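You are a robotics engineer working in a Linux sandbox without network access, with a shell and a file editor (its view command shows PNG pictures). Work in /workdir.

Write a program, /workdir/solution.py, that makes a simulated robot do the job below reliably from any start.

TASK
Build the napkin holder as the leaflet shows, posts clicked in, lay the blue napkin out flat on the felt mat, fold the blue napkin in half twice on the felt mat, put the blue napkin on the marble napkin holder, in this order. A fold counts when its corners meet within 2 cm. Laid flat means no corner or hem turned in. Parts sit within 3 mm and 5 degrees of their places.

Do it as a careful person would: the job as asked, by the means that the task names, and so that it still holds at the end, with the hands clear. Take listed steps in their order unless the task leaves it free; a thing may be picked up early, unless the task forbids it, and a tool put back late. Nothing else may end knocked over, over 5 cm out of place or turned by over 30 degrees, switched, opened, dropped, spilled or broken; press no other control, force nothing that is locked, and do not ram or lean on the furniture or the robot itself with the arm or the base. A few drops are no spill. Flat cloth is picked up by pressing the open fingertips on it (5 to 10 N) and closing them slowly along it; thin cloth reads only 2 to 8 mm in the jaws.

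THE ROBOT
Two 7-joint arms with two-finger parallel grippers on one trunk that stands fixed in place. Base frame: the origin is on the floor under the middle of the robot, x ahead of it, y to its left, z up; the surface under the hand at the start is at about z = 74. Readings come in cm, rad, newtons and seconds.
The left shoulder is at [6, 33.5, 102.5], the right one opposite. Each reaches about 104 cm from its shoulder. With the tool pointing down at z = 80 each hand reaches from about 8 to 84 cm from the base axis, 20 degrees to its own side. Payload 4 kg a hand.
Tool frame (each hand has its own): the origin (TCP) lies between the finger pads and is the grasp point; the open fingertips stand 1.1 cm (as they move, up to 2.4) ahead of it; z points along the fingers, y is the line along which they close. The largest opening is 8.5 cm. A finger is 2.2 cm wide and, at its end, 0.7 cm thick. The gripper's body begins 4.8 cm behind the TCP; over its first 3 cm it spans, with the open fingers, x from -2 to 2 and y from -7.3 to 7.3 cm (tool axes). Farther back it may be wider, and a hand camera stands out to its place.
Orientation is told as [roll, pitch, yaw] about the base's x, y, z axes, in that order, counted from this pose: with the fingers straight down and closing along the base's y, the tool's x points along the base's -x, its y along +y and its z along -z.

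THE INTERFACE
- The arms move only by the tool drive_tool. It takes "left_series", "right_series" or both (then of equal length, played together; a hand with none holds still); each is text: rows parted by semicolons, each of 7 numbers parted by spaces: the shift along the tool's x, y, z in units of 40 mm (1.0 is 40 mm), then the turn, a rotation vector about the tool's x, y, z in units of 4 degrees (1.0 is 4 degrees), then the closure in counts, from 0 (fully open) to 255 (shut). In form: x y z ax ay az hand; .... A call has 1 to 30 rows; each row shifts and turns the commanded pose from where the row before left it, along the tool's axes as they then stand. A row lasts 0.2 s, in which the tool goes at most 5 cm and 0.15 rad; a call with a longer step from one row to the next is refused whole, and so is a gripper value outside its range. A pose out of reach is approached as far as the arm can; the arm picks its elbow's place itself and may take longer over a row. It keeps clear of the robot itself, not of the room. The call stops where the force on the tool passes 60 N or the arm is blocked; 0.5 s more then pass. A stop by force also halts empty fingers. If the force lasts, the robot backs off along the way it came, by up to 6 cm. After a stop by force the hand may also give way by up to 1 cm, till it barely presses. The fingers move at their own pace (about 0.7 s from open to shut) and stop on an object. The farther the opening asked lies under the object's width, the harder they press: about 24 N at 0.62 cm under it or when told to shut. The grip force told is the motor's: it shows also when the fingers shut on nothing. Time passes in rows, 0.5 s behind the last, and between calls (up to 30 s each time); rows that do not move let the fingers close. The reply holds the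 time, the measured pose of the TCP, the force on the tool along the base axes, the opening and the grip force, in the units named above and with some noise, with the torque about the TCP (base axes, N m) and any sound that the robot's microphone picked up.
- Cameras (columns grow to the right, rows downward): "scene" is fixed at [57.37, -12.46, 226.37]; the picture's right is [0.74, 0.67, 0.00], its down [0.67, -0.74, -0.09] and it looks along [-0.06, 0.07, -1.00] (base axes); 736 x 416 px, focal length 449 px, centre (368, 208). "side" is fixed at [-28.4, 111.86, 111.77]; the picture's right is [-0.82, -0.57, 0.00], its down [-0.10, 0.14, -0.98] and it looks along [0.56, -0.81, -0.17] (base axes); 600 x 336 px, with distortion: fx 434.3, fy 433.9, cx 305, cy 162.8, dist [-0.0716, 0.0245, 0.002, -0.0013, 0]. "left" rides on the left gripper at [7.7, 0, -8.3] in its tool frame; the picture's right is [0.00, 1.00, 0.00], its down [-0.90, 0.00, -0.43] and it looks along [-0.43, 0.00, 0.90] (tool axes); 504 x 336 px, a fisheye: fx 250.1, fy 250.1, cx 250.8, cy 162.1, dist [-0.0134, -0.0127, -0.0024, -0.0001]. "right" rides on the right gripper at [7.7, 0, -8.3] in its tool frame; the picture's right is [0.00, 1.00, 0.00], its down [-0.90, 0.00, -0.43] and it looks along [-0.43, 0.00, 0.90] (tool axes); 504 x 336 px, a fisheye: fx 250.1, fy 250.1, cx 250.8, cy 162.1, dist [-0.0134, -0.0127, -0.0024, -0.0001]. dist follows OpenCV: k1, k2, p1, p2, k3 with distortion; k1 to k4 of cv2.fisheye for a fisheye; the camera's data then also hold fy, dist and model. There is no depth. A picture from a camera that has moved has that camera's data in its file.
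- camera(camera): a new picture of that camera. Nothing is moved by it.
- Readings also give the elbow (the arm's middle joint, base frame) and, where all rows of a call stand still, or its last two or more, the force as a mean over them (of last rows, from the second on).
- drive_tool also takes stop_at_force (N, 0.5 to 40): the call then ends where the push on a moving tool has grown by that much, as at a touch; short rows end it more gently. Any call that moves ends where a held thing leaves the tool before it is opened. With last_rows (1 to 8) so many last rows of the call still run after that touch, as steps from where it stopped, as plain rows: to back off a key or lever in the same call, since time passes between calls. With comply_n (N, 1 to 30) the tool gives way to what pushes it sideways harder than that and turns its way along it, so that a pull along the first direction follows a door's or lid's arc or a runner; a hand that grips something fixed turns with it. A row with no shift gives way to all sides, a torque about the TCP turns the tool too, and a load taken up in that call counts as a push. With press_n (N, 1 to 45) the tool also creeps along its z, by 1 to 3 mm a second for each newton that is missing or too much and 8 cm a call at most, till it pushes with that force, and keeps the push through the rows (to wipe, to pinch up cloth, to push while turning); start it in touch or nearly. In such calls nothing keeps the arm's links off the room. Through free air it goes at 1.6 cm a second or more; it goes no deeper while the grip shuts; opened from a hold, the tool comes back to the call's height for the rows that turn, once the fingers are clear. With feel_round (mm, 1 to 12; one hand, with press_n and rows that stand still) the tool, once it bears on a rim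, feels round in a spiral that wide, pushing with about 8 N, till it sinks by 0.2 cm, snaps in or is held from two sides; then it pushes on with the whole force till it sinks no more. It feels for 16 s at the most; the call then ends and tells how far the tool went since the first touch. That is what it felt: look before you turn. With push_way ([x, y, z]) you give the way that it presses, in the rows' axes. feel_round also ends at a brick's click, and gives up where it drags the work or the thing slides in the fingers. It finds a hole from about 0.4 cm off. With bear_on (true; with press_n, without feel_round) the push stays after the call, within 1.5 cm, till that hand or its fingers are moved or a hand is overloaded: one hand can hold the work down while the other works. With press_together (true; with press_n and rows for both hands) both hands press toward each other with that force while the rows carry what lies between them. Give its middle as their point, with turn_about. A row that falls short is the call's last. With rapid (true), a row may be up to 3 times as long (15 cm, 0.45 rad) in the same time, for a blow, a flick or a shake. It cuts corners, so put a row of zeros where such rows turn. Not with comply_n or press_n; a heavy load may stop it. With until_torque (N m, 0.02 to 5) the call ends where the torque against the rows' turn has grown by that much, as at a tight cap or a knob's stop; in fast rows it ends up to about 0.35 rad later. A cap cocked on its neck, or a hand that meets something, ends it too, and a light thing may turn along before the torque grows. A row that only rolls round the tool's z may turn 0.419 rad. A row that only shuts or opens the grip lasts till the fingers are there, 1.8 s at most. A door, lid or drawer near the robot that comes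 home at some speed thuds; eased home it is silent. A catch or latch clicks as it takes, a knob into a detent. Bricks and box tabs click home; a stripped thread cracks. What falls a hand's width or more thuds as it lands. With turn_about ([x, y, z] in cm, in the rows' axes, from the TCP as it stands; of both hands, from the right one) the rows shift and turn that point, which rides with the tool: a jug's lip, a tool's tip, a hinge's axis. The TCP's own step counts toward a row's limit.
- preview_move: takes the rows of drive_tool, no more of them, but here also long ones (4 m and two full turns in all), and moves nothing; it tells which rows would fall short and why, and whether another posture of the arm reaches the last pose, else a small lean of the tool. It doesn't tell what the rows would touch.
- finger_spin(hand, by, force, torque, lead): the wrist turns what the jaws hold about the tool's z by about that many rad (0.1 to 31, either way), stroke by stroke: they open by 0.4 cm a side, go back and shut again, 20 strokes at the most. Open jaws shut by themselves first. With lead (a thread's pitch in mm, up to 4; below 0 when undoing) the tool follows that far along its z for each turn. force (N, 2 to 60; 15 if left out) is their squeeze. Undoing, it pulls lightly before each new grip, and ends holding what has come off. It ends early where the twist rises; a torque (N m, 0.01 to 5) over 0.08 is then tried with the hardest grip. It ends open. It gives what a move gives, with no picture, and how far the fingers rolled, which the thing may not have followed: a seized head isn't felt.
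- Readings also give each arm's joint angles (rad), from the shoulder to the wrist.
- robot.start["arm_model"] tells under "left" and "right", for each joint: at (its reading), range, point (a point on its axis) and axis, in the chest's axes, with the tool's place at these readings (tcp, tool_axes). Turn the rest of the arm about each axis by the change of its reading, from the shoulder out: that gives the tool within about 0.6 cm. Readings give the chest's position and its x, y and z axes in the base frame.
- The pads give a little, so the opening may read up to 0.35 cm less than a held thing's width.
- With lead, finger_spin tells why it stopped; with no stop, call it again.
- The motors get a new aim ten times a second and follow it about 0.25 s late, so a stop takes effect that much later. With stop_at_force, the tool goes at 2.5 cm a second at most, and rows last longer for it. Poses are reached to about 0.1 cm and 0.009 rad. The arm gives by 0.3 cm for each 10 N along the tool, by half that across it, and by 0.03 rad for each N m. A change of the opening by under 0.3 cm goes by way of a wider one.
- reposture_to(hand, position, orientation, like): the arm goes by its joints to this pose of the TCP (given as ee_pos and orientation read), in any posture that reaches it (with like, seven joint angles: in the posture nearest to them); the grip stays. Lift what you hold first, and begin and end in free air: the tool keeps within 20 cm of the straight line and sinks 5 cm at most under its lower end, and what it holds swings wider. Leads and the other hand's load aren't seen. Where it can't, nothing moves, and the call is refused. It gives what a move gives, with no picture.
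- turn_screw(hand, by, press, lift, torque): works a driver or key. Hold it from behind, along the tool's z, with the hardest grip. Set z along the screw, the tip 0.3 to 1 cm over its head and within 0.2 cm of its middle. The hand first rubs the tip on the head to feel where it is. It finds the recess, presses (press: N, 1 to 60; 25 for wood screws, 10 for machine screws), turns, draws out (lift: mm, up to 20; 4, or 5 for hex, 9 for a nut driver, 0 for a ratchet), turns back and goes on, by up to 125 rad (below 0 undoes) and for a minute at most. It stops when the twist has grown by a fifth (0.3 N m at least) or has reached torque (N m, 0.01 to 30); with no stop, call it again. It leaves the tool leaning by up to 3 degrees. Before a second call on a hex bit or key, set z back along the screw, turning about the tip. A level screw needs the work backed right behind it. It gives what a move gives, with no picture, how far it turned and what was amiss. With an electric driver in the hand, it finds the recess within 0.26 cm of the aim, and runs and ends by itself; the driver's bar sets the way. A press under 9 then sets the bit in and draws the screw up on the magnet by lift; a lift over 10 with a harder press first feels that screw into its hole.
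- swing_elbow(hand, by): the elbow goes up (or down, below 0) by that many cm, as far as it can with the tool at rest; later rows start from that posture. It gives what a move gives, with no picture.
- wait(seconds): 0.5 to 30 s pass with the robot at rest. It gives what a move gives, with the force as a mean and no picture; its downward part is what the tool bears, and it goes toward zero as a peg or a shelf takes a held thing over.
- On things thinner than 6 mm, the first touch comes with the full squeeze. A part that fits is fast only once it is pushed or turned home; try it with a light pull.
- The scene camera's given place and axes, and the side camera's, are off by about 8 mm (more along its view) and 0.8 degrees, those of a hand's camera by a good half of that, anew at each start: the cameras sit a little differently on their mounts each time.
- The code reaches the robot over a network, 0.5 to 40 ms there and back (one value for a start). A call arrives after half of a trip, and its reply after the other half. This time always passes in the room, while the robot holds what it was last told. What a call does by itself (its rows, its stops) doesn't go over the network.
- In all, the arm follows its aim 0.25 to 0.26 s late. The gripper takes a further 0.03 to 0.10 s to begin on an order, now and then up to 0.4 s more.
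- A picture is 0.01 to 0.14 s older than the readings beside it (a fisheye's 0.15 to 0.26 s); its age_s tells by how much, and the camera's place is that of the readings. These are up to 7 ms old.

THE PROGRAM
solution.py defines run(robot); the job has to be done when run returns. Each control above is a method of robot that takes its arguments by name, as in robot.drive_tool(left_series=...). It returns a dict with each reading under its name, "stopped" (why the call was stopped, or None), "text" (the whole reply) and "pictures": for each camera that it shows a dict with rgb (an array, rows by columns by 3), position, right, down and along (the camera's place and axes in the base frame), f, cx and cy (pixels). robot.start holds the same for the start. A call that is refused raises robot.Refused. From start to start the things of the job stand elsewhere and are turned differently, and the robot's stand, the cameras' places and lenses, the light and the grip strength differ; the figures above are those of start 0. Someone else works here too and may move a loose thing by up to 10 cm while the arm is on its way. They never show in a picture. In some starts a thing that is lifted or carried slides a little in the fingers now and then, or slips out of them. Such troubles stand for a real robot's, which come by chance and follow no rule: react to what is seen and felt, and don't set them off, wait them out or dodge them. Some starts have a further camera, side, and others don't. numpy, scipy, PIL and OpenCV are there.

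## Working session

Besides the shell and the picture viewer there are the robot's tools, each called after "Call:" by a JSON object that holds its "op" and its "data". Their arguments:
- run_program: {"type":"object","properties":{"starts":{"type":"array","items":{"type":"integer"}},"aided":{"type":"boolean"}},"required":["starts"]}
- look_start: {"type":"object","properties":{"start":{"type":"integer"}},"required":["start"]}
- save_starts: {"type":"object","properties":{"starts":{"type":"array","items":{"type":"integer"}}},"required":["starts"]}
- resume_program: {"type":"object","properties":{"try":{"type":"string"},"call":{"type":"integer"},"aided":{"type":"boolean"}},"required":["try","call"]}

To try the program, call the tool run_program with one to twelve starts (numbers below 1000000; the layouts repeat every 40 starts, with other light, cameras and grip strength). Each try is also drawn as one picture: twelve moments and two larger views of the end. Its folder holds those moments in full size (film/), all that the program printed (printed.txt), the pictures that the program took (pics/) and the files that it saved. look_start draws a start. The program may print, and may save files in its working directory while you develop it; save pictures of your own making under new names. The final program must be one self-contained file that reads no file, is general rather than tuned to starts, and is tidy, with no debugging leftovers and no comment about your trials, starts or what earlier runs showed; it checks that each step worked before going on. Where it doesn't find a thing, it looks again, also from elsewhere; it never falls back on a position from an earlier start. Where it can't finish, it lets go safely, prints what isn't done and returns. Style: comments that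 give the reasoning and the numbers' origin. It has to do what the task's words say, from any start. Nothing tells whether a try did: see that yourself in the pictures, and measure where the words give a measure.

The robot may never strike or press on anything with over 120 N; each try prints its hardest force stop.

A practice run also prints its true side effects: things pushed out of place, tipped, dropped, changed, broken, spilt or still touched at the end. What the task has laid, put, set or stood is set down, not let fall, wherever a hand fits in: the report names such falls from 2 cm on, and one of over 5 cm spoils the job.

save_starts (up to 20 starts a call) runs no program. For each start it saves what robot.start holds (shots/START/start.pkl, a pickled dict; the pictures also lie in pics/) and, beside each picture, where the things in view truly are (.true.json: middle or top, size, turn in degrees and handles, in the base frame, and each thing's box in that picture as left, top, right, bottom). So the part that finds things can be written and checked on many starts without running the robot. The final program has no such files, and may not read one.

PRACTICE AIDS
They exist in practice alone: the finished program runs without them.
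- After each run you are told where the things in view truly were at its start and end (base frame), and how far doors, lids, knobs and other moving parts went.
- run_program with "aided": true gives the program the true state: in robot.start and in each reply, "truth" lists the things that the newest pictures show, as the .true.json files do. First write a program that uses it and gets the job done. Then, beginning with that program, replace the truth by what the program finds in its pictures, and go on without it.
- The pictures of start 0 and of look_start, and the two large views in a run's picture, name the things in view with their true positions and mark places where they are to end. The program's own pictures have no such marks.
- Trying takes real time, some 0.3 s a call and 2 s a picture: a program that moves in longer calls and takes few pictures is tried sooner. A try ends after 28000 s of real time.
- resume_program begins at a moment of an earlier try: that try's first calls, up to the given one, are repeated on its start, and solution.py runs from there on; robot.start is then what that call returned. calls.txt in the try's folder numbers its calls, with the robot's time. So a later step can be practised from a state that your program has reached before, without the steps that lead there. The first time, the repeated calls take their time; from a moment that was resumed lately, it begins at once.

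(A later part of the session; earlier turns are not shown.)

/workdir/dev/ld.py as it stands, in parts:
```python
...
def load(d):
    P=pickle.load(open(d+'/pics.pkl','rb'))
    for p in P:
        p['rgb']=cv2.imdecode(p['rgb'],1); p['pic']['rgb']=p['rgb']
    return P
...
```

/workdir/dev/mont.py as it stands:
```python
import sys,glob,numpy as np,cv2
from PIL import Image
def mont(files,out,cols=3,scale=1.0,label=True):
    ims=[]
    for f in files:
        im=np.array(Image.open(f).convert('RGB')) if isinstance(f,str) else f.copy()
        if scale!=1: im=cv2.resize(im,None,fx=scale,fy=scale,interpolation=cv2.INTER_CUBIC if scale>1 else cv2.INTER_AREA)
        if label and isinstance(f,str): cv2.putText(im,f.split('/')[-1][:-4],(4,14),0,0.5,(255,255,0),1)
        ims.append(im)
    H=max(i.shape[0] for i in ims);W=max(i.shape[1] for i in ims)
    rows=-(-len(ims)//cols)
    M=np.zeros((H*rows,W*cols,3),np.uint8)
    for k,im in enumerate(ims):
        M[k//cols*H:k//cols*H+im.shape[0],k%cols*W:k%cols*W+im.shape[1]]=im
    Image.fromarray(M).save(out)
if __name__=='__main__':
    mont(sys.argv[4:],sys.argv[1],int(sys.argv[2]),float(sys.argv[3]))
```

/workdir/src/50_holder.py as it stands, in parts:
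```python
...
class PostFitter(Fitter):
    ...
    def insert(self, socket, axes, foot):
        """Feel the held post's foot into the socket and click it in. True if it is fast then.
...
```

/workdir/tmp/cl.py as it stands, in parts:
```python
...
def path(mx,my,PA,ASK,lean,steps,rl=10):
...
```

Call:
{"op": "run_program", "data": {"starts": [1,2,3,5,11,12,15,16,18,20,22,24], "aided": true}}

```text
start 1: the program ran to its end; ended at 918 s after 573 calls; force stops 0; side effects: none; picture: runs/084_start1/film.png
truly, at the start (base frame, cm): brass rail middle [63.0, -22.7, 75.0], turned -171.0 degrees; brass rail middle [56.7, -2.1, 75.0], turned -150.0 degrees; brass post middle [78.1, -34.2, 78.3], turned 89.0 degrees; brass post middle [78.0, -39.7, 78.3], turned 89.0 degrees; brass post middle [77.9, -45.2, 78.3], turned 89.0 degrees; brass post middle [77.9, -50.7, 78.3], turned 89.0 degrees; blue napkin middle [71.1, 32.0, 75.9], its own corners [[64.8, 30.7, 74.3], [72.5, 20.6, 74.2], [68.6, 38.1, 77.1], [67.8, 43.5, 74.1]], 19% lying open; felt mat top [62.8, -3.0, 74.5], turned -90.0 degrees; marble napkin holder top [58.5, -40.0, 75.5], turned -90.0 degrees; napkin holder middle [58.5, -40.0, 75.4], turned -90.0 degrees; post block middle [78.0, -42.4, 74.8], turned -1.0 degrees; napkin holder leaflet middle [92.9, -33.1, 87.3], turned -93.0 degrees
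truly, at the end (base frame, cm): brass rail middle [58.5, -51.7, 82.3], turned -180.0 degrees; brass rail middle [58.5, -28.3, 82.3], turned -180.0 degrees; brass post middle [46.8, -51.7, 79.5], turned 24.0 degrees; brass post middle [46.8, -28.3, 79.5], turned 24.0 degrees; brass post middle [70.2, -28.3, 79.5], turned 89.0 degrees; brass post middle [70.2, -51.7, 79.5], turned 42.0 degrees; blue napkin middle [57.4, -39.4, 75.9], its own corners [[48.7, -30.7, 75.8], [48.6, -30.7, 75.7], [48.4, -31.7, 75.8], [48.7, -31.2, 75.7]], 26% lying open; felt mat top [62.8, -3.0, 74.5], turned -90.0 degrees; marble napkin holder top [58.5, -40.0, 75.5], turned -90.0 degrees; napkin holder middle [58.5, -40.0, 75.4], turned -90.0 degrees; post block middle [78.0, -42.4, 74.8], turned -1.0 degrees; napkin holder leaflet middle [92.9, -33.1, 87.3], turned -93.0 degrees
time up

start 2: the program ran to its end; ended at 1060 s after 677 calls; force stops 0; side effects: nh napkin is still touched; picture: runs/084_start2/film.png
truly, at the start (base frame, cm): brass rail middle [61.9, -22.0, 75.0], turned -1.0 degrees; brass rail middle [65.7, -9.9, 75.0], turned 15.0 degrees; brass post middle [76.2, -34.3, 78.3], turned 98.0 degrees; brass post middle [77.0, -39.7, 78.3], turned 98.0 degrees; brass post middle [77.8, -45.2, 78.3], turned 98.0 degrees; brass post middle [78.6, -50.6, 78.3], turned 98.0 degrees; blue napkin middle [65.0, 31.7, 76.0], its own corners [[57.5, 31.9, 74.7], [65.1, 20.7, 74.2], [60.7, 31.5, 79.2], [61.9, 46.1, 74.1]], 18% lying open; felt mat top [62.8, -3.0, 74.5], turned -90.0 degrees; marble napkin holder top [58.5, -40.0, 75.5], turned -90.0 degrees; napkin holder middle [58.5, -40.0, 75.4], turned -90.0 degrees; post block middle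 [77.4, -42.4, 74.8], turned 8.0 degrees
truly, at the end (base frame, cm): brass rail middle [58.6, -51.7, 82.3], turned 0.0 degrees; brass rail middle [58.6, -28.3, 82.3], turned 0.0 degrees; brass post middle [46.8, -51.7, 79.5], turned 33.0 degrees; brass post middle [46.8, -28.3, 79.5], turned 33.0 degrees; brass post middle [70.2, -28.3, 79.5], turned 97.0 degrees; brass post middle [70.2, -51.7, 79.5], turned 97.0 degrees; blue napkin middle [65.7, -6.5, 74.8], its own corners [[74.7, 13.5, 74.5], [78.5, -18.5, 75.5], [51.1, -26.9, 74.1], [46.7, 8.9, 74.6]], 80% lying open; felt mat top [62.8, -3.0, 74.5], turned -90.0 degrees; marble napkin holder top [58.5, -40.0, 75.5], turned -90.0 degrees; post block middle [77.6, -42.2, 74.8], turned 7.0 degrees; napkin holder leaflet middle [94.8, -35.7, 87.3], turned -91.0 degrees; napkin holder middle [58.5, -40.0, 75.4], turned -90.0 degrees
time up

start 3: the program ran to its end; ended at 712 s after 472 calls; force stops 0; side effects: none; picture: runs/084_start3/film.png
truly, at the start (base frame, cm): brass rail middle [42.4, 4.8, 75.0], turned 21.0 degrees; brass rail middle [46.8, -6.3, 75.0], turned 9.0 degrees; brass post middle [65.0, -24.4, 78.3], turned 93.0 degrees; brass post middle [65.2, -29.9, 78.3], turned 93.0 degrees; brass post middle [65.4, -35.4, 78.3], turned 93.0 degrees; brass post middle [65.7, -40.9, 78.3], turned 93.0 degrees; blue napkin middle [44.2, 38.3, 76.4], its own corners [[38.2, 38.1, 74.5], [45.7, 27.9, 74.2], [41.2, 33.4, 80.0], [39.7, 52.3, 74.1]], 17% lying open; felt mat top [47.8, 2.0, 74.5], turned -90.0 degrees; marble napkin holder top [43.5, -35.0, 75.5], turned -90.0 degrees; napkin holder middle [43.5, -35.0, 75.4], turned -90.0 degrees; post block middle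 [65.3, -32.6, 74.8], turned 3.0 degrees; napkin holder leaflet middle [79.1, -31.0, 87.3], turned -90.0 degrees
truly, at the end (base frame, cm): brass rail middle [43.6, -23.3, 82.3], turned 0.0 degrees; brass rail middle [43.5, -46.6, 82.3], turned 0.0 degrees; brass post middle [31.8, -46.7, 79.5], turned 28.0 degrees; brass post middle [31.8, -23.3, 79.5], turned 27.0 degrees; brass post middle [55.2, -23.3, 79.5], turned 92.0 degrees; brass post middle [55.2, -46.7, 79.5], turned 93.0 degrees; blue napkin middle [42.6, -35.0, 76.4], its own corners [[33.5, -43.0, 75.7], [34.0, -44.5, 75.7], [34.8, -39.4, 75.7], [33.7, -40.9, 75.7]], 23% lying open; felt mat top [47.8, 2.0, 74.5], turned -90.0 degrees; marble napkin holder top [43.5, -35.0, 75.5], turned -90.0 degrees; napkin holder middle [43.5, -35.0, 75.4], turned -90.0 degrees; post block middle [65.1, -32.8, 74.8], turned 3.0 degrees; napkin holder leaflet middle [79.1, -31.0, 87.3], turned -90.0 degrees; brass band middle [46.0, 74.0, 74.6], turned -90.0 degrees
time up

start 5: the program ran to its end; ended at 821 s after 536 calls; force stops 0; side effects: none; picture: runs/084_start5/film.png
truly, at the start (base frame, cm): brass rail middle [61.6, -20.2, 75.0], turned -177.0 degrees; brass rail middle [52.9, -9.0, 75.0], turned -162.0 degrees; brass post middle [73.8, -30.2, 78.3], turned 95.0 degrees; brass post middle [74.3, -35.6, 78.3], turned 95.0 degrees; brass post middle [74.8, -41.1, 78.3], turned 95.0 degrees; brass post middle [75.3, -46.6, 78.3], turned 95.0 degrees; blue napkin middle [63.8, 32.1, 75.9], its own corners [[57.1, 30.5, 74.1], [67.6, 22.1, 74.1], [60.9, 41.1, 76.5], [55.1, 42.0, 74.1]], 19% lying open; felt mat top [57.8, -3.0, 74.5], turned -90.0 degrees; marble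 napkin holder top [53.5, -40.0, 75.5], turned -90.0 degrees; napkin holder middle [53.5, -40.0, 75.4], turned -90.0 degrees; post block middle [74.6, -38.4, 74.8], turned 5.0 degrees
truly, at the end (base frame, cm): brass rail middle [53.5, -51.6, 82.3], turned 180.0 degrees; brass rail middle [53.5, -28.3, 82.3], turned -180.0 degrees; brass post middle [41.8, -51.7, 79.5], turned 30.0 degrees; brass post middle [41.8, -28.3, 79.5], turned 30.0 degrees; brass post middle [65.2, -28.3, 79.5], turned 95.0 degrees; brass post middle [65.2, -51.7, 79.5], turned 95.0 degrees; blue napkin middle [54.3, -39.3, 75.9], its own corners [[45.3, -31.1, 76.0], [45.5, -30.8, 76.0], [45.4, -31.4, 75.9], [45.6, -30.4, 75.7]], 25% lying open; felt mat top [57.8, -3.0, 74.5], turned -90.0 degrees; marble napkin holder top [53.5, -40.0, 75.5], turned -90.0 degrees; napkin holder middle [53.5, -40.0, 75.4], turned -90.0 degrees; post block middle [74.7, -38.2, 74.8], turned 5.0 degrees; brass band middle [56.0, 69.0, 74.6], turned -90.0 degrees; napkin holder leaflet middle [89.9, -35.8, 87.3], turned -91.0 degrees
time up

start 11: the program ran to its end; ended at 912 s after 597 calls; force stops 0; side effects: none; picture: runs/084_start11/film.png
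truly, at the start (base frame, cm): brass rail middle [52.9, -19.6, 75.0], turned 170.0 degrees; brass rail middle [43.1, -8.2, 75.0], turned -3.0 degrees; brass post middle [63.6, -31.8, 78.3], turned 94.0 degrees; brass post middle [63.9, -37.3, 78.3], turned 94.0 degrees; brass post middle [64.3, -42.8, 78.3], turned 94.0 degrees; brass post middle [64.6, -48.3, 78.3], turned 94.0 degrees; blue napkin middle [45.9, 32.5, 76.0], its own corners [[37.5, 36.5, 74.1], [42.4, 22.9, 74.2], [52.5, 40.4, 74.9], [44.2, 45.0, 74.1]], 20% lying open; felt mat top [47.8, -3.0, 74.5], turned -90.0 degrees; marble napkin holder top [43.5, -40.0, 75.5], turned -90.0 degrees; napkin holder middle [43.5, -40.0, 75.4], turned -90.0 degrees; post block middle [64.1, -40.0, 74.8], turned 4.0 degrees; napkin holder leaflet middle [80.3, -36.1, 87.3], turned -90.0 degrees
truly, at the end (base frame, cm): brass rail middle [43.5, -51.7, 82.3], turned -180.0 degrees; brass rail middle [43.6, -28.3, 82.3], turned 0.0 degrees; brass post middle [31.8, -51.7, 79.5], turned 19.0 degrees; brass post middle [31.8, -28.3, 79.5], turned 29.0 degrees; brass post middle [55.2, -28.3, 79.5], turned 81.0 degrees; brass post middle [55.2, -51.7, 79.5], turned 45.0 degrees; blue napkin middle [42.7, -40.3, 75.9], its own corners [[33.7, -48.0, 76.1], [33.9, -48.9, 75.7], [34.0, -49.3, 75.7], [34.3, -47.2, 77.6]], 26% lying open; felt mat top [47.8, -3.0, 74.5], turned -90.0 degrees; marble napkin holder top [43.5, -40.0, 75.5], turned -90.0 degrees; napkin holder middle [43.5, -40.0, 75.4], turned -90.0 degrees; post block middle [63.8, -40.2, 74.8], turned 5.0 degrees; brass band middle [46.0, 69.0, 74.6], turned -90.0 degrees; short barrel middle [57.0, 69.0, 75.4], turned -90.0 degrees; napkin holder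 leaflet middle [80.3, -36.1, 87.3], turned -90.0 degrees
time up

start 12: the program ran to its end; ended at 874 s after 563 calls; force stops 0; side effects: none; picture: runs/084_start12/film.png
truly, at the start (base frame, cm): brass rail middle [67.1, -19.4, 75.0], turned -1.0 degrees; brass rail middle [63.9, -8.0, 75.0], turned -8.0 degrees; brass post middle [76.7, -32.1, 78.3], turned 95.0 degrees; brass post middle [77.2, -37.6, 78.3], turned 95.0 degrees; brass post middle [77.7, -43.1, 78.3], turned 95.0 degrees; brass post middle [78.1, -48.5, 78.3], turned 95.0 degrees; blue napkin middle [67.6, 29.9, 75.9], its own corners [[59.8, 29.9, 74.3], [66.8, 19.0, 74.2], [68.4, 38.5, 76.7], [65.8, 42.3, 74.1]], 20% lying open; felt mat top [62.8, -8.0, 74.5], turned -90.0 degrees; marble napkin holder top [58.5, -45.0, 75.5], turned -90.0 degrees; napkin holder middle [58.5, -45.0, 75.4], turned -90.0 degrees
truly, at the end (base frame, cm): brass rail middle [58.5, -56.7, 82.3], turned 0.0 degrees; brass rail middle [58.6, -33.2, 82.3], turned 0.0 degrees; brass post middle [46.8, -56.7, 79.5], turned 30.0 degrees; brass post middle [46.8, -33.3, 79.5], turned -45.0 degrees; brass post middle [70.2, -33.3, 79.5], turned 94.0 degrees; brass post middle [70.2, -56.7, 79.5], turned 94.0 degrees; blue napkin middle [57.6, -44.9, 75.9], its own corners [[48.1, -38.0, 75.8], [49.0, -37.1, 75.7], [48.6, -35.8, 76.0], [48.4, -36.0, 75.7]], 26% lying open; felt mat top [62.8, -8.0, 74.5], turned -90.0 degrees; marble napkin holder top [58.5, -45.0, 75.5], turned -90.0 degrees; napkin holder middle [58.5, -45.0, 75.4], turned -90.0 degrees; post block middle [77.6, -40.2, 74.8], turned 5.0 degrees; brass band middle [61.0, 64.0, 74.6], turned -90.0 degrees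; napkin holder leaflet middle [94.4, -41.0, 87.3], turned -91.0 degrees
time up

start 15: the program ran to its end; ended at 689 s after 481 calls; force stops 0; side effects: none; picture: runs/084_start15/film.png
truly, at the start (base frame, cm): brass rail middle [50.8, -19.1, 75.0], turned 3.0 degrees; brass rail middle [54.7, -10.0, 75.0], turned 13.0 degrees; brass post middle [70.5, -27.2, 78.3], turned 81.0 degrees; brass post middle [69.7, -32.7, 78.3], turned 81.0 degrees; brass post middle [68.8, -38.1, 78.3], turned 81.0 degrees; brass post middle [68.0, -43.5, 78.3], turned 81.0 degrees; blue napkin middle [57.6, 32.2, 76.0], its own corners [[50.0, 33.7, 75.5], [54.3, 21.9, 74.2], [57.6, 33.1, 79.1], [58.6, 44.2, 74.3]], 20% lying open; felt mat top [52.8, -3.0, 74.5], turned -90.0 degrees; marble napkin holder top [48.5, -40.0, 75.5], turned -90.0 degrees; napkin holder middle [48.5, -40.0, 75.4], turned -90.0 degrees; post block middle [69.3, -35.4, 74.8], turned -9.0 degrees; napkin holder leaflet middle [84.4, -34.7, 87.3], turned -90.0 degrees
truly, at the end (base frame, cm): brass rail middle [48.5, -51.7, 82.3], turned 0.0 degrees; brass rail middle [48.5, -28.4, 82.3], turned 0.0 degrees; brass post middle [36.8, -51.7, 79.5], turned 15.0 degrees; brass post middle [36.8, -28.3, 79.5], turned 16.0 degrees; brass post middle [60.2, -28.3, 79.5], turned 80.0 degrees; brass post middle [60.2, -51.7, 79.5], turned 81.0 degrees; blue napkin middle [52.6, 7.5, 74.8], its own corners [[43.8, 16.1, 74.8], [57.8, 2.3, 75.3], [43.2, 16.9, 74.6], [43.5, 16.6, 74.8]], 25% lying open; felt mat top [52.8, -3.0, 74.5], turned -90.0 degrees; marble napkin holder top [48.5, -40.0, 75.5], turned -90.0 degrees; napkin holder middle [48.5, -40.0, 75.4], turned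 -90.0 degrees; post block middle [69.4, -35.4, 74.8], turned -9.0 degrees; napkin holder leaflet middle [84.4, -34.7, 87.3], turned -90.0 degrees
time up

start 16: the program ran to its end; ended at 1046 s after 663 calls; force stops 0; side effects: nh napkin is still touched; picture: runs/084_start16/film.png
truly, at the start (base frame, cm): brass rail middle [51.7, -16.1, 75.0], turned 14.0 degrees; brass rail middle [54.2, -6.1, 75.0], turned -177.0 degrees; brass post middle [74.0, -34.0, 78.3], turned 81.0 degrees; brass post middle [73.2, -39.5, 78.3], turned 81.0 degrees; brass post middle [72.3, -44.9, 78.3], turned 81.0 degrees; brass post middle [71.5, -50.3, 78.3], turned 81.0 degrees; blue napkin middle [63.2, 32.7, 76.5], its own corners [[54.8, 31.2, 74.1], [63.1, 20.5, 74.1], [61.2, 28.1, 79.1], [65.2, 46.5, 74.1]], 19% lying open; felt mat top [57.8, -3.0, 74.5], turned -90.0 degrees; marble napkin holder top [53.5, -40.0, 75.5], turned -90.0 degrees; napkin holder middle [53.5, -40.0, 75.4], turned -90.0 degrees; post block middle [72.8, -42.2, 74.8], turned -9.0 degrees
truly, at the end (base frame, cm): brass rail middle [53.5, -51.8, 82.3], turned 0.0 degrees; brass rail middle [53.5, -28.3, 82.3], turned 180.0 degrees; brass post middle [41.8, -51.7, 79.5], turned 16.0 degrees; brass post middle [41.8, -28.3, 79.5], turned 16.0 degrees; brass post middle [65.2, -28.3, 79.5], turned 81.0 degrees; brass post middle [65.2, -51.7, 79.5], turned 81.0 degrees; blue napkin middle [57.9, -1.3, 75.0], its own corners [[73.2, 8.4, 75.7], [44.7, 7.0, 74.5], [39.9, -18.3, 74.8], [72.0, -16.4, 75.0]], 70% lying open; felt mat top [57.8, -3.0, 74.5], turned -90.0 degrees; marble napkin holder top [53.5, -40.0, 75.5], turned -90.0 degrees; napkin holder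 leaflet middle [89.0, -35.2, 87.3], turned -89.0 degrees; post block middle [72.9, -42.1, 74.8], turned -9.0 degrees; napkin holder middle [53.5, -40.0, 75.4], turned -90.0 degrees
time up

start 18: the program ran to its end; ended at 1070 s after 679 calls; force stops 0; side effects: nh napkin is still touched; picture: runs/084_start18/film.png
truly, at the start (base frame, cm): brass rail middle [62.5, -22.7, 75.0], turned 4.0 degrees; brass rail middle [57.6, -3.1, 75.0], turned -56.0 degrees; brass post middle [74.6, -36.0, 78.3], turned 78.0 degrees; brass post middle [73.4, -41.3, 78.3], turned 78.0 degrees; brass post middle [72.3, -46.7, 78.3], turned 78.0 degrees; brass post middle [71.2, -52.1, 78.3], turned 78.0 degrees; blue napkin middle [56.4, 28.6, 75.9], its own corners [[49.7, 31.3, 74.5], [53.8, 17.5, 74.2], [59.6, 36.7, 76.5], [55.7, 44.1, 74.4]], 19% lying open; felt mat top [57.8, -8.0, 74.5], turned -90.0 degrees; marble napkin holder top [53.5, -45.0, 75.5], turned -90.0 degrees; napkin holder middle [53.5, -45.0, 75.4], turned -90.0 degrees; post block middle [72.9, -44.0, 74.8], turned -12.0 degrees; napkin holder leaflet middle [88.5, -36.7, 87.3], turned -91.0 degrees
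truly, at the end (base frame, cm): brass rail middle [53.6, -56.6, 82.3], turned 0.0 degrees; brass rail middle [53.6, -33.3, 82.3], turned 0.0 degrees; brass post middle [41.8, -56.7, 79.5], turned 14.0 degrees; brass post middle [41.8, -33.3, 79.5], turned 14.0 degrees; brass post middle [65.2, -33.3, 79.5], turned 79.0 degrees; brass post middle [65.2, -56.7, 79.5], turned 79.0 degrees; blue napkin middle [31.9, -44.5, 80.6], its own corners [[31.1, -49.4, 70.8], [30.7, -50.4, 73.0], [32.8, -48.8, 70.8], [31.9, -48.6, 71.3]], 8% lying open; felt mat top [57.8, -8.0, 74.5], turned -90.0 degrees; marble napkin holder top [53.5, -45.0, 75.5], turned -90.0 degrees; napkin holder middle [53.5, -45.0, 75.4], turned -90.0 degrees; brass band middle [56.0, 64.0, 74.6], turned -90.0 degrees; post block middle [73.0, -44.0, 74.8], turned -12.0 degrees
time up

start 20: the program ran to its end; ended at 1091 s after 662 calls; force stops 0; side effects: nh napkin is still touched; picture: runs/084_start20/film.png
truly, at the start (base frame, cm): brass rail middle [56.4, -26.6, 75.0], turned -8.0 degrees; brass rail middle [60.3, -16.5, 75.0], turned -169.0 degrees; brass post middle [76.4, -41.3, 78.3], turned 99.0 degrees; brass post middle [77.3, -46.7, 78.3], turned 99.0 degrees; brass post middle [78.1, -52.1, 78.3], turned 99.0 degrees; brass post middle [79.0, -57.5, 78.3], turned 99.0 degrees; blue napkin middle [60.9, 20.7, 76.1], its own corners [[53.0, 22.3, 74.3], [60.8, 10.5, 74.1], [57.9, 20.0, 80.4], [58.7, 32.2, 74.1]], 17% lying open; felt mat top [62.8, -13.0, 74.5], turned -90.0 degrees; marble napkin holder top [58.5, -50.0, 75.5], turned -90.0 degrees
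truly, at the end (base frame, cm): brass rail middle [58.5, -61.7, 82.3], turned 0.0 degrees; brass rail middle [58.5, -38.3, 82.3], turned 180.0 degrees; brass post middle [46.8, -61.7, 79.5], turned 34.0 degrees; brass post middle [46.8, -38.3, 79.5], turned 103.0 degrees; brass post middle [70.2, -38.3, 79.5], turned 100.0 degrees; brass post middle [70.2, -61.7, 79.5], turned -45.0 degrees; blue napkin middle [59.4, -18.4, 105.7], its own corners [[63.1, -21.8, 83.1], [55.5, -20.8, 97.3], [57.0, -15.2, 122.9], [57.2, -15.4, 97.5]], 9% lying open; felt mat top [62.8, -13.0, 74.5], turned -90.0 degrees; marble napkin holder top [58.5, -50.0, 75.5], turned -90.0 degrees; napkin holder middle [58.5, -50.0, 75.4], turned -90.0 degrees
time up

start 22: the program ran to its end; ended at 901 s after 575 calls; force stops 0; side effects: none; picture: runs/084_start22/film.png
truly, at the start (base frame, cm): brass rail middle [51.5, -5.2, 75.0], turned -1.0 degrees; brass rail middle [47.2, -16.6, 75.0], turned 16.0 degrees; brass post middle [67.2, -27.9, 78.3], turned 93.0 degrees; brass post middle [67.5, -33.4, 78.3], turned 93.0 degrees; brass post middle [67.8, -38.9, 78.3], turned 93.0 degrees; brass post middle [68.1, -44.4, 78.3], turned 93.0 degrees; blue napkin middle [53.9, 32.1, 76.0], its own corners [[45.7, 29.6, 74.1], [57.5, 21.5, 74.4], [50.8, 32.8, 79.2], [46.6, 43.6, 74.1]], 21% lying open; felt mat top [52.8, -3.0, 74.5], turned -90.0 degrees; marble napkin holder top [48.5, -40.0, 75.5], turned -90.0 degrees; napkin holder middle [48.5, -40.0, 75.4], turned -90.0 degrees; post block middle [67.7, -36.1, 74.8], turned 3.0 degrees
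truly, at the end (base frame, cm): brass rail middle [48.4, -28.3, 82.3], turned 0.0 degrees; brass rail middle [48.6, -51.7, 82.3], turned 0.0 degrees; brass post middle [36.8, -51.7, 79.5], turned 28.0 degrees; brass post middle [36.8, -28.3, 79.5], turned 28.0 degrees; brass post middle [60.2, -28.3, 79.5], turned 93.0 degrees; brass post middle [60.2, -51.7, 79.5], turned 92.0 degrees; blue napkin middle [47.3, -39.4, 76.4], its own corners [[39.4, -45.5, 75.8], [38.3, -48.0, 75.7], [38.1, -47.0, 75.9], [38.6, -45.2, 75.7]], 22% lying open; felt mat top [52.8, -3.0, 74.5], turned -90.0 degrees; marble napkin holder top [48.5, -40.0, 75.5], turned -90.0 degrees; napkin holder middle [48.5, -40.0, 75.4], turned -90.0 degrees; post block middle [67.7, -36.1, 74.8], turned 4.0 degrees; napkin holder leaflet middle [83.1, -35.8, 87.3], turned -92.0 degrees
time up

start 24: the program ran to its end; ended at 1025 s after 626 calls; force stops 0; side effects: none; picture: runs/084_start24/film.png
truly, at the start (base frame, cm): brass rail middle [42.5, -19.9, 75.0], turned -168.0 degrees; brass rail middle [52.8, -4.7, 75.0], turned -178.0 degrees; brass post middle [69.5, -38.8, 78.3], turned 85.0 degrees; brass post middle [69.0, -44.3, 78.3], turned 85.0 degrees; brass post middle [68.5, -49.8, 78.3], turned 85.0 degrees; brass post middle [68.0, -55.3, 78.3], turned 85.0 degrees; blue napkin middle [56.8, 27.4, 76.2], its own corners [[49.2, 29.7, 74.1], [53.8, 17.4, 74.2], [69.6, 27.7, 74.1], [54.4, 40.2, 74.1]], 20% lying open; felt mat top [52.8, -8.0, 74.5], turned -90.0 degrees; marble napkin holder top [48.5, -45.0, 75.5], turned -90.0 degrees; napkin holder middle [48.5, -45.0, 75.4], turned -90.0 degrees; post block middle [68.7, -47.1, 74.8], turned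 -5.0 degrees; napkin holder leaflet middle [84.3, -40.5, 87.3], turned -90.0 degrees
truly, at the end (base frame, cm): brass rail middle [48.5, -56.6, 82.3], turned -180.0 degrees; brass rail middle [48.5, -33.3, 82.3], turned -180.0 degrees; brass post middle [36.8, -56.7, 79.5], turned 16.0 degrees; brass post middle [36.8, -33.3, 79.5], turned 106.0 degrees; brass post middle [60.2, -33.3, 79.5], turned 84.0 degrees; brass post middle [60.2, -56.7, 79.5], turned 85.0 degrees; blue napkin middle [52.6, 3.5, 75.0], its own corners [[43.3, 11.3, 74.8], [58.1, -1.1, 75.1], [43.7, 11.5, 74.6], [43.2, 11.5, 74.6]], 23% lying open; felt mat top [52.8, -8.0, 74.5], turned -90.0 degrees; marble napkin holder top [48.5, -45.0, 75.5], turned -90.0 degrees; napkin holder middle [48.5, -45.0, 75.4], turned -90.0 degrees; post block middle [68.7, -47.1, 74.8], turned -5.0 degrees; napkin holder leaflet middle [84.3, -40.5, 87.3], turned -90.0 degrees
time up
```

```bash
cd /workdir; for d in $(ls -d runs/084_start* | sort -V); do echo "== ${d#runs/} $(grep -E '^## (SEED|BUILT|FLAT )' $d/log.txt | cut -c4- | tr '\n' ' ')"; grep -E "^## (FOLDED|PINNED|SHUT|DOWN2|STAGE|VAR|REFUSED)|would meet" $d/log.txt | sed -E 's/T\[\[.*\]\] [0-9.]+ //; s/^## //; s/^([0-9]+) .*(would meet the [a-z]+ [a-z]+).*/\1 \2/' | grep -v -e ^PINNED -e ^STAGE | cut -c1-100; done
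```

```text
== 084_start1 SEED 5 4.80 BUILT 287 379.00 FLAT 468 727.60 
FOLDED? 484 [18.43, 36.89] 0.97 1.58 0 gaps[0.3, 0.5, 36.3, 36.3, 36.4, 36.4]
SHUT 0.40 0.20 gaps[0.5, 3.2, 31.6, 31.6, 32.3, 32.3]
DOWN2 498 4.80 25.00 gaps[0.7, 3.2, 3.5, 4.0, 4.4, 4.4]
FOLDED? 515 [18.9, 18.3] 1.00 0.43 8 gaps[0.4, 1.0, 1.1, 3.2, 3.3, 3.4]
SHUT 0.34 0.29 gaps[0.5, 0.9, 1.1, 2.6, 2.9, 3.0]
VAR 0 1 0 548 [62.3, -39.25, 76.62] gaps[0.4, 1.1, 1.3, 2.4, 2.5, 2.6]
VAR 0 0 1 554 [62.44, -38.95, 76.38] gaps[0.7, 1.3, 1.9, 2.4, 2.4, 2.5]
VAR 1 0 2 561 [62.44, -40.44, 76.59] gaps[0.1, 0.7, 0.8, 0.9, 1.0, 1.1]
VAR 1 1 3 567 [62.14, -40.39, 76.36] gaps[0.1, 0.5, 0.5, 0.6, 1.0, 1.0]
FOLDED? 573 [18.62, 18.47] 1.01 0.67 0 gaps[0.1, 0.5, 0.5, 0.6, 1.0, 1.0]
== 084_start2 SEED 5 4.80 BUILT 254 320.50 
== 084_start3 SEED 6 3.40 BUILT 279 360.60 FLAT 364 514.90 
FOLDED? 380 [18.42, 36.9] 0.98 1.67 0 gaps[0.4, 0.5, 36.5, 36.6, 36.9, 37.0]
SHUT 0.24 0.20 gaps[0.5, 0.6, 34.2, 34.2, 34.6, 34.6]
DOWN2 397 3.40 25.00 gaps[0.5, 1.8, 2.1, 2.2, 3.5, 3.5]
FOLDED? 414 [19.15, 19.17] 1.04 0.46 0 gaps[0.6, 0.7, 1.0, 1.0, 1.1, 1.6]
SHUT 0.44 0.30 gaps[0.6, 1.0, 1.2, 1.3, 1.3, 1.8]
VAR 1 1 0 447 [47.38, -35.82, 76.54] gaps[0.4, 1.0, 1.0, 1.2, 2.0, 2.2]
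VAR 1 0 1 453 [47.54, -35.77, 76.38] gaps[0.6, 1.1, 1.2, 1.7, 2.8, 2.9]
VAR 0 0 2 460 [47.36, -33.99, 76.43] gaps[1.4, 1.5, 1.8, 2.7, 3.2, 4.1]
VAR 0 1 3 466 [47.37, -34.43, 76.41] gaps[1.5, 1.9, 2.1, 3.5, 3.8, 5.1]
FOLDED? 472 [18.45, 18.37] 0.95 1.36 0 gaps[1.6, 1.9, 2.1, 3.6, 3.8, 5.2]
== 084_start5 SEED 5 4.80 BUILT 272 358.50 FLAT 431 628.10 
FOLDED? 447 [18.3, 36.9] 0.99 1.88 0 gaps[0.3, 0.5, 36.6, 36.6, 36.7, 36.7]
SHUT 0.19 0.21 gaps[0.2, 2.4, 31.9, 31.9, 32.7, 32.7]
DOWN2 461 4.80 25.00 gaps[0.2, 2.2, 3.4, 3.5, 4.1, 4.1]
FOLDED? 478 [18.89, 18.76] 1.02 0.42 0 gaps[0.2, 0.4, 0.4, 1.7, 2.0, 2.0]
SHUT 0.29 0.26 gaps[0.2, 0.3, 0.4, 1.7, 1.9, 1.9]
VAR 0 1 0 511 [57.51, -39.4, 76.64] gaps[0.5, 0.7, 1.1, 1.3, 1.7, 2.1]
VAR 0 0 1 517 [57.16, -39.07, 76.81] gaps[0.6, 0.6, 1.2, 1.2, 1.7, 2.1]
VAR 1 0 2 524 [57.46, -41.12, 76.81] gaps[0.6, 0.7, 0.9, 1.0, 1.3, 1.4]
VAR 1 1 3 530 [57.56, -40.31, 76.31] gaps[0.4, 0.5, 0.5, 0.6, 0.9, 1.0]
FOLDED? 536 [18.08, 18.46] 0.96 0.69 0 gaps[0.3, 0.4, 0.5, 0.6, 0.8, 1.0]
== 084_start11 SEED 6 3.40 BUILT 374 498.20 FLAT 490 711.90 
FOLDED? 508 [18.57, 36.66] 0.99 1.57 0 gaps[0.1, 0.3, 36.6, 36.7, 36.8, 36.9]
SHUT 0.21 0.21 gaps[0.3, 1.3, 33.7, 33.9, 34.1, 34.3]
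DOWN2 523 3.40 25.00 gaps[0.3, 1.0, 2.1, 2.2, 2.4, 2.5]
FOLDED? 540 [19.05, 18.8] 1.03 0.51 0 gaps[0.2, 0.6, 0.8, 1.1, 1.1, 1.6]
SHUT 0.32 0.29 gaps[0.3, 0.5, 0.8, 0.8, 0.9, 1.0]
VAR 1 1 0 572 [47.13, -40.83, 76.73] gaps[0.2, 0.9, 1.0, 1.1, 1.5, 1.6]
VAR 1 0 1 578 [47.37, -40.87, 76.8] gaps[0.8, 1.1, 1.4, 3.1, 3.8, 4.1]
VAR 0 0 2 585 [47.6, -39.4, 76.21] gaps[0.5, 1.4, 1.9, 2.0, 2.2, 2.5]
VAR 0 1 3 591 [47.55, -39.26, 76.6] gaps[0.4, 0.9, 1.3, 2.0, 2.6, 2.8]
FOLDED? 597 [18.64, 18.9] 1.02 0.60 0 gaps[0.4, 1.0, 1.4, 1.8, 2.6, 2.8]
== 084_start12 SEED 1 4.80 BUILT 304 415.90 FLAT 457 680.90 
FOLDED? 473 [18.44, 36.76] 0.99 1.55 0 gaps[0.2, 0.2, 36.6, 36.7, 36.8, 36.9]
SHUT 0.26 0.18 gaps[0.2, 3.9, 31.8, 31.9, 34.0, 34.1]
DOWN2 487 4.80 25.00 gaps[0.2, 3.8, 4.3, 4.5, 5.6, 5.6]
FOLDED? 504 [19.05, 18.74] 1.01 1.06 0 gaps[0.3, 1.9, 2.0, 2.1, 2.3, 2.4]
SHUT 0.32 0.33 gaps[0.4, 1.9, 2.0, 2.0, 2.2, 2.3]
VAR 0 0 0 538 [62.45, -44.34, 76.51] gaps[0.5, 1.7, 2.4, 2.5, 2.5, 2.7]
VAR 0 1 1 544 [62.34, -44.33, 76.45] gaps[0.5, 1.6, 2.0, 2.2, 2.4, 2.4]
VAR 1 1 2 551 [62.52, -45.46, 76.66] gaps[0.4, 0.9, 1.6, 1.8, 2.4, 2.6]
VAR 1 0 3 557 [62.38, -45.61, 76.37] gaps[0.4, 1.3, 1.3, 1.5, 2.0, 2.2]
FOLDED? 563 [18.62, 19.28] 1.03 1.18 0 gaps[0.4, 1.3, 1.3, 1.4, 2.0, 2.3]
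== 084_start15 SEED 6 3.40 BUILT 291 372.90 FLAT 432 603.80 
REFUSED reposture_to it found no way there; nothing moved
REFUSED reposture_to it found no way there; nothing moved
FOLDED? 449 [18.35, 36.81] 0.99 1.86 0 gaps[0.2, 1.4, 36.3, 36.4, 36.8, 36.9]
SHUT 0.19 0.21 gaps[1.2, 1.4, 34.4, 34.9, 34.9, 35.4]
DOWN2 464 3.40 25.00 gaps[0.6, 1.6, 2.1, 19.1, 20.2, 20.7]
468 would meet the other arm
469 would meet the other arm
FOLDED? 481 [18.79, 18.46] 1.00 0.77 875 gaps[0.5, 0.6, 1.0, 19.7, 20.2, 20.7]
== 084_start16 SEED 5 4.80 BUILT 243 317.60 
== 084_start18 SEED 5 4.80 BUILT 232 304.50 FLAT 593 911.10 
FOLDED? 610 [18.45, 37.17] 0.99 1.69 0 gaps[0.2, 1.0, 35.9, 36.1, 36.8, 37.0]
SHUT 0.19 0.20 gaps[1.1, 3.3, 31.3, 32.3, 33.0, 34.0]
DOWN2 626 4.80 25.00 gaps[1.0, 2.5, 3.2, 3.4, 3.9, 4.7]
FOLDED? 643 [18.9, 18.45] 1.00 0.58 0 gaps[0.5, 0.9, 1.0, 2.7, 2.8, 3.6]
SHUT 0.37 0.34 gaps[0.7, 0.8, 1.0, 2.6, 2.8, 3.3]
VAR 0 1 0 676 [57.58, -44.3, 76.36] gaps[0.5, 0.7, 0.8, 1.6, 2.0, 2.3]
== 084_start20 SEED 5 4.80 BUILT 388 529.40 
== 084_start22 SEED 7 4.80 BUILT 281 348.80 FLAT 470 707.70 
FOLDED? 486 [18.35, 36.77] 0.99 1.75 0 gaps[0.1, 2.2, 35.1, 35.2, 36.7, 36.8]
SHUT 0.36 0.18 gaps[0.1, 1.8, 32.7, 32.7, 33.9, 33.9]
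DOWN2 500 4.80 25.00 gaps[0.1, 1.6, 4.0, 4.0, 4.0, 4.1]
FOLDED? 517 [18.79, 18.48] 1.00 0.43 0 gaps[0.2, 0.9, 0.9, 2.1, 2.1, 2.2]
SHUT 0.33 0.30 gaps[0.2, 0.9, 0.9, 1.6, 1.7, 1.8]
VAR 1 1 0 550 [52.43, -40.94, 76.54] gaps[0.4, 0.6, 0.7, 0.8, 1.0, 1.2]
VAR 1 0 1 556 [52.39, -41.03, 76.47] gaps[0.4, 0.9, 1.1, 1.2, 1.4, 1.8]
VAR 0 0 2 563 [52.47, -39.68, 76.47] gaps[0.6, 0.6, 1.1, 1.2, 1.3, 1.9]
VAR 0 1 3 569 [52.45, -39.55, 76.56] gaps[1.0, 1.1, 1.9, 2.1, 2.9, 3.0]
FOLDED? 575 [18.23, 18.27] 0.90 1.46 0 gaps[0.9, 1.0, 1.9, 2.0, 2.7, 2.8]
== 084_start24 SEED 0 3.40 BUILT 318 437.20 FLAT 577 935.70 
FOLDED? 593 [18.45, 36.9] 1.00 1.80 0 gaps[0.3, 0.5, 36.4, 36.5, 36.6, 36.7]
SHUT 0.15 0.20 gaps[0.5, 1.3, 34.7, 34.8, 34.8, 34.9]
DOWN2 609 3.40 25.00 gaps[0.5, 3.0, 3.1, 18.3, 19.0, 19.4]
FOLDED? 626 [18.77, 18.22] 0.95 1.02 3675 gaps[0.3, 0.5, 0.5, 19.1, 19.3, 19.5]
```

```bash
cd /workdir; python - <<'P'
import re,numpy as np
for s in (1,5,12,18,22,3,11,15,24):
    L=open('runs/084_start%d/log.txt'%s).read().split('\n')
    def C(l): return np.array(eval(re.search(r'T(\[\[.*?\]\])',l)[1]))
    F=[l for l in L if l.startswith('## FOLDED')]; g=lambda t:[l for l in L if l.startswith('## '+t)][0]
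    c0=C(F[0]); R=np.argsort(c0[:,1])[:2]; Lf=np.argsort(c0[:,1])[2:]
    p=C(g('PINNED')); up=R[np.argmax(p[R,1]-c0[R,1]+ (c0[R,2]-c0[R,2].mean())*2)]; lo=[r for r in R if r!=up][0]
    o=c0[R].mean(0)*[1,1,0]+[0,0,74.5]; f=lambda c,o:' '.join('%5.1f'%v for v in c-o)
    o2=C(F[1])[Lf].mean(0)*[1,1,0]+[0,0,74.5]
    print(s,g('SEED')[-4:],g('SHUT')[8:12])
    for nm,k in (('  A',up),('  B',lo)):
        print(nm,f(c0[k],o),'|pin',f(p[k],o),'|shut',f(C(g('SHUT'))[k],o),'|down',f(C(g('DOWN2'))[k],o2),'|end',f(C(F[1])[k],o2))
P
python - <<'P'
import sys,re; sys.path.insert(0,'/workdir/dev')
import os; os.chdir('/workdir')
from ld import *
ims=[]
for s in (1,12,18,24):
    d='runs/084_start%d'%s; L=open(d+'/log.txt').read().split('\n'); ns=[]
    for tag in ('SHUT','DOWN2'):
        i=[k for k,l in enumerate(L) if l.startswith('## '+tag)][0]
        ns+=[int(l.split()[0]) for l in L[i-3:i] if 'pic#' in l and ' right' in l]
    ns+=[int([l for l in L if l.startswith('## FOLDED')][1].split()[2])]
    P={p['n']:p for p in load(d)}
    ims+=[P[n]['rgb'] for n in ns]
mont(ims,'tmp/a.png',3)
P
```

```text
1 4.80 0.40
  A  -0.1   0.0   0.3 |pin  -0.2   0.6   0.3 |shut   0.3   4.8   3.0 |down   0.4  -2.4   3.3 |end   1.0   0.0   0.3
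  B   0.1   0.0   0.1 |pin   0.0   0.7   0.1 |shut   2.0   4.0   0.4 |down   1.4  -4.2   0.9 |end   1.0  -2.9   1.6
5 4.80 0.19
  A  -0.2   0.1   0.3 |pin  -0.4   0.9   0.5 |shut  -0.4   3.9   2.5 |down  -0.1  -2.3   2.7 |end   0.2   0.0   0.5
  B   0.2  -0.1   0.1 |pin   0.4   0.7   0.1 |shut   1.5   4.7   1.2 |down   1.3  -3.6   1.6 |end   1.1  -1.0   1.5
12 4.80 0.26
  A  -0.1  -0.1   0.2 |pin   0.0   0.6   0.2 |shut   0.8   2.7   2.3 |down   0.9  -2.6   3.6 |end   1.5   0.8   1.2
  B   0.0   0.1   0.1 |pin   0.1   0.8   0.1 |shut   3.2   4.9   0.1 |down   2.8  -4.8   1.1 |end   0.8  -1.5   1.6
18 4.80 0.19
  A  -0.1   0.1   0.1 |pin  -0.2   0.8   0.1 |shut   2.2   4.7   0.1 |down   1.8  -3.9   0.8 |end   1.0  -2.9   1.4
  B   0.0  -0.1   0.1 |pin  -0.2   0.6   0.1 |shut   0.6   2.9   2.3 |down   0.1  -2.1   2.9 |end   0.5  -0.2   1.2
22 4.80 0.36
  A   0.8   0.8   0.3 |pin   0.9   1.3   0.3 |shut   0.6   3.3   1.5 |down   0.7  -3.6   1.8 |end  -0.2  -2.2   0.3
  B  -0.8  -0.8   0.1 |pin  -0.6  -0.2   0.1 |shut   0.0   2.1   2.7 |down   0.2  -2.8   3.1 |end   0.6  -0.2   0.8
3 3.40 0.24
  A  -0.1   0.2   0.1 |pin  -0.2   1.0   0.2 |shut  -0.1   2.5   1.1 |down   0.8  -1.0   1.7 |end   0.9   0.9   0.2
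  B   0.1  -0.2   0.1 |pin   0.3  -0.2   0.1 |shut   0.4   2.1   1.1 |down  -0.1  -2.9   2.3 |end   0.1   0.6   0.8
11 3.40 0.21
  A   0.1  -0.1   0.1 |pin  -0.0   0.8   0.1 |shut   0.9   2.9   1.3 |down   0.6  -2.0   1.5 |end  -0.1  -1.0   0.6
  B  -0.0   0.1   0.1 |pin  -0.1   0.8   0.2 |shut  -0.2   2.6   1.9 |down   0.2  -1.2   1.9 |end   0.6   0.4   0.2
15 3.40 0.19
  A  -0.1  -0.1   0.2 |pin  -0.2   0.9   0.2 |shut   1.1   1.4   1.2 |down   0.2  -1.7   1.1 |end   0.4  -0.6   0.3
  B   0.0   0.0   0.1 |pin  -0.2   0.9   0.1 |shut   1.3   1.9   0.1 |down  14.4 -14.4   0.9 |end  14.4 -14.4   0.8
24 3.40 0.15
  A  -0.1  -0.1   0.2 |pin  -0.2   0.6   0.2 |shut   0.9   1.5   1.2 |down  -0.7  -2.3   2.0 |end  -0.2  -0.2   0.3
  B   0.1   0.1   0.1 |pin   0.0   0.8   0.1 |shut   1.5   1.6   0.1 |down  14.4 -12.6   0.7 |end  14.6 -12.6   0.6
```

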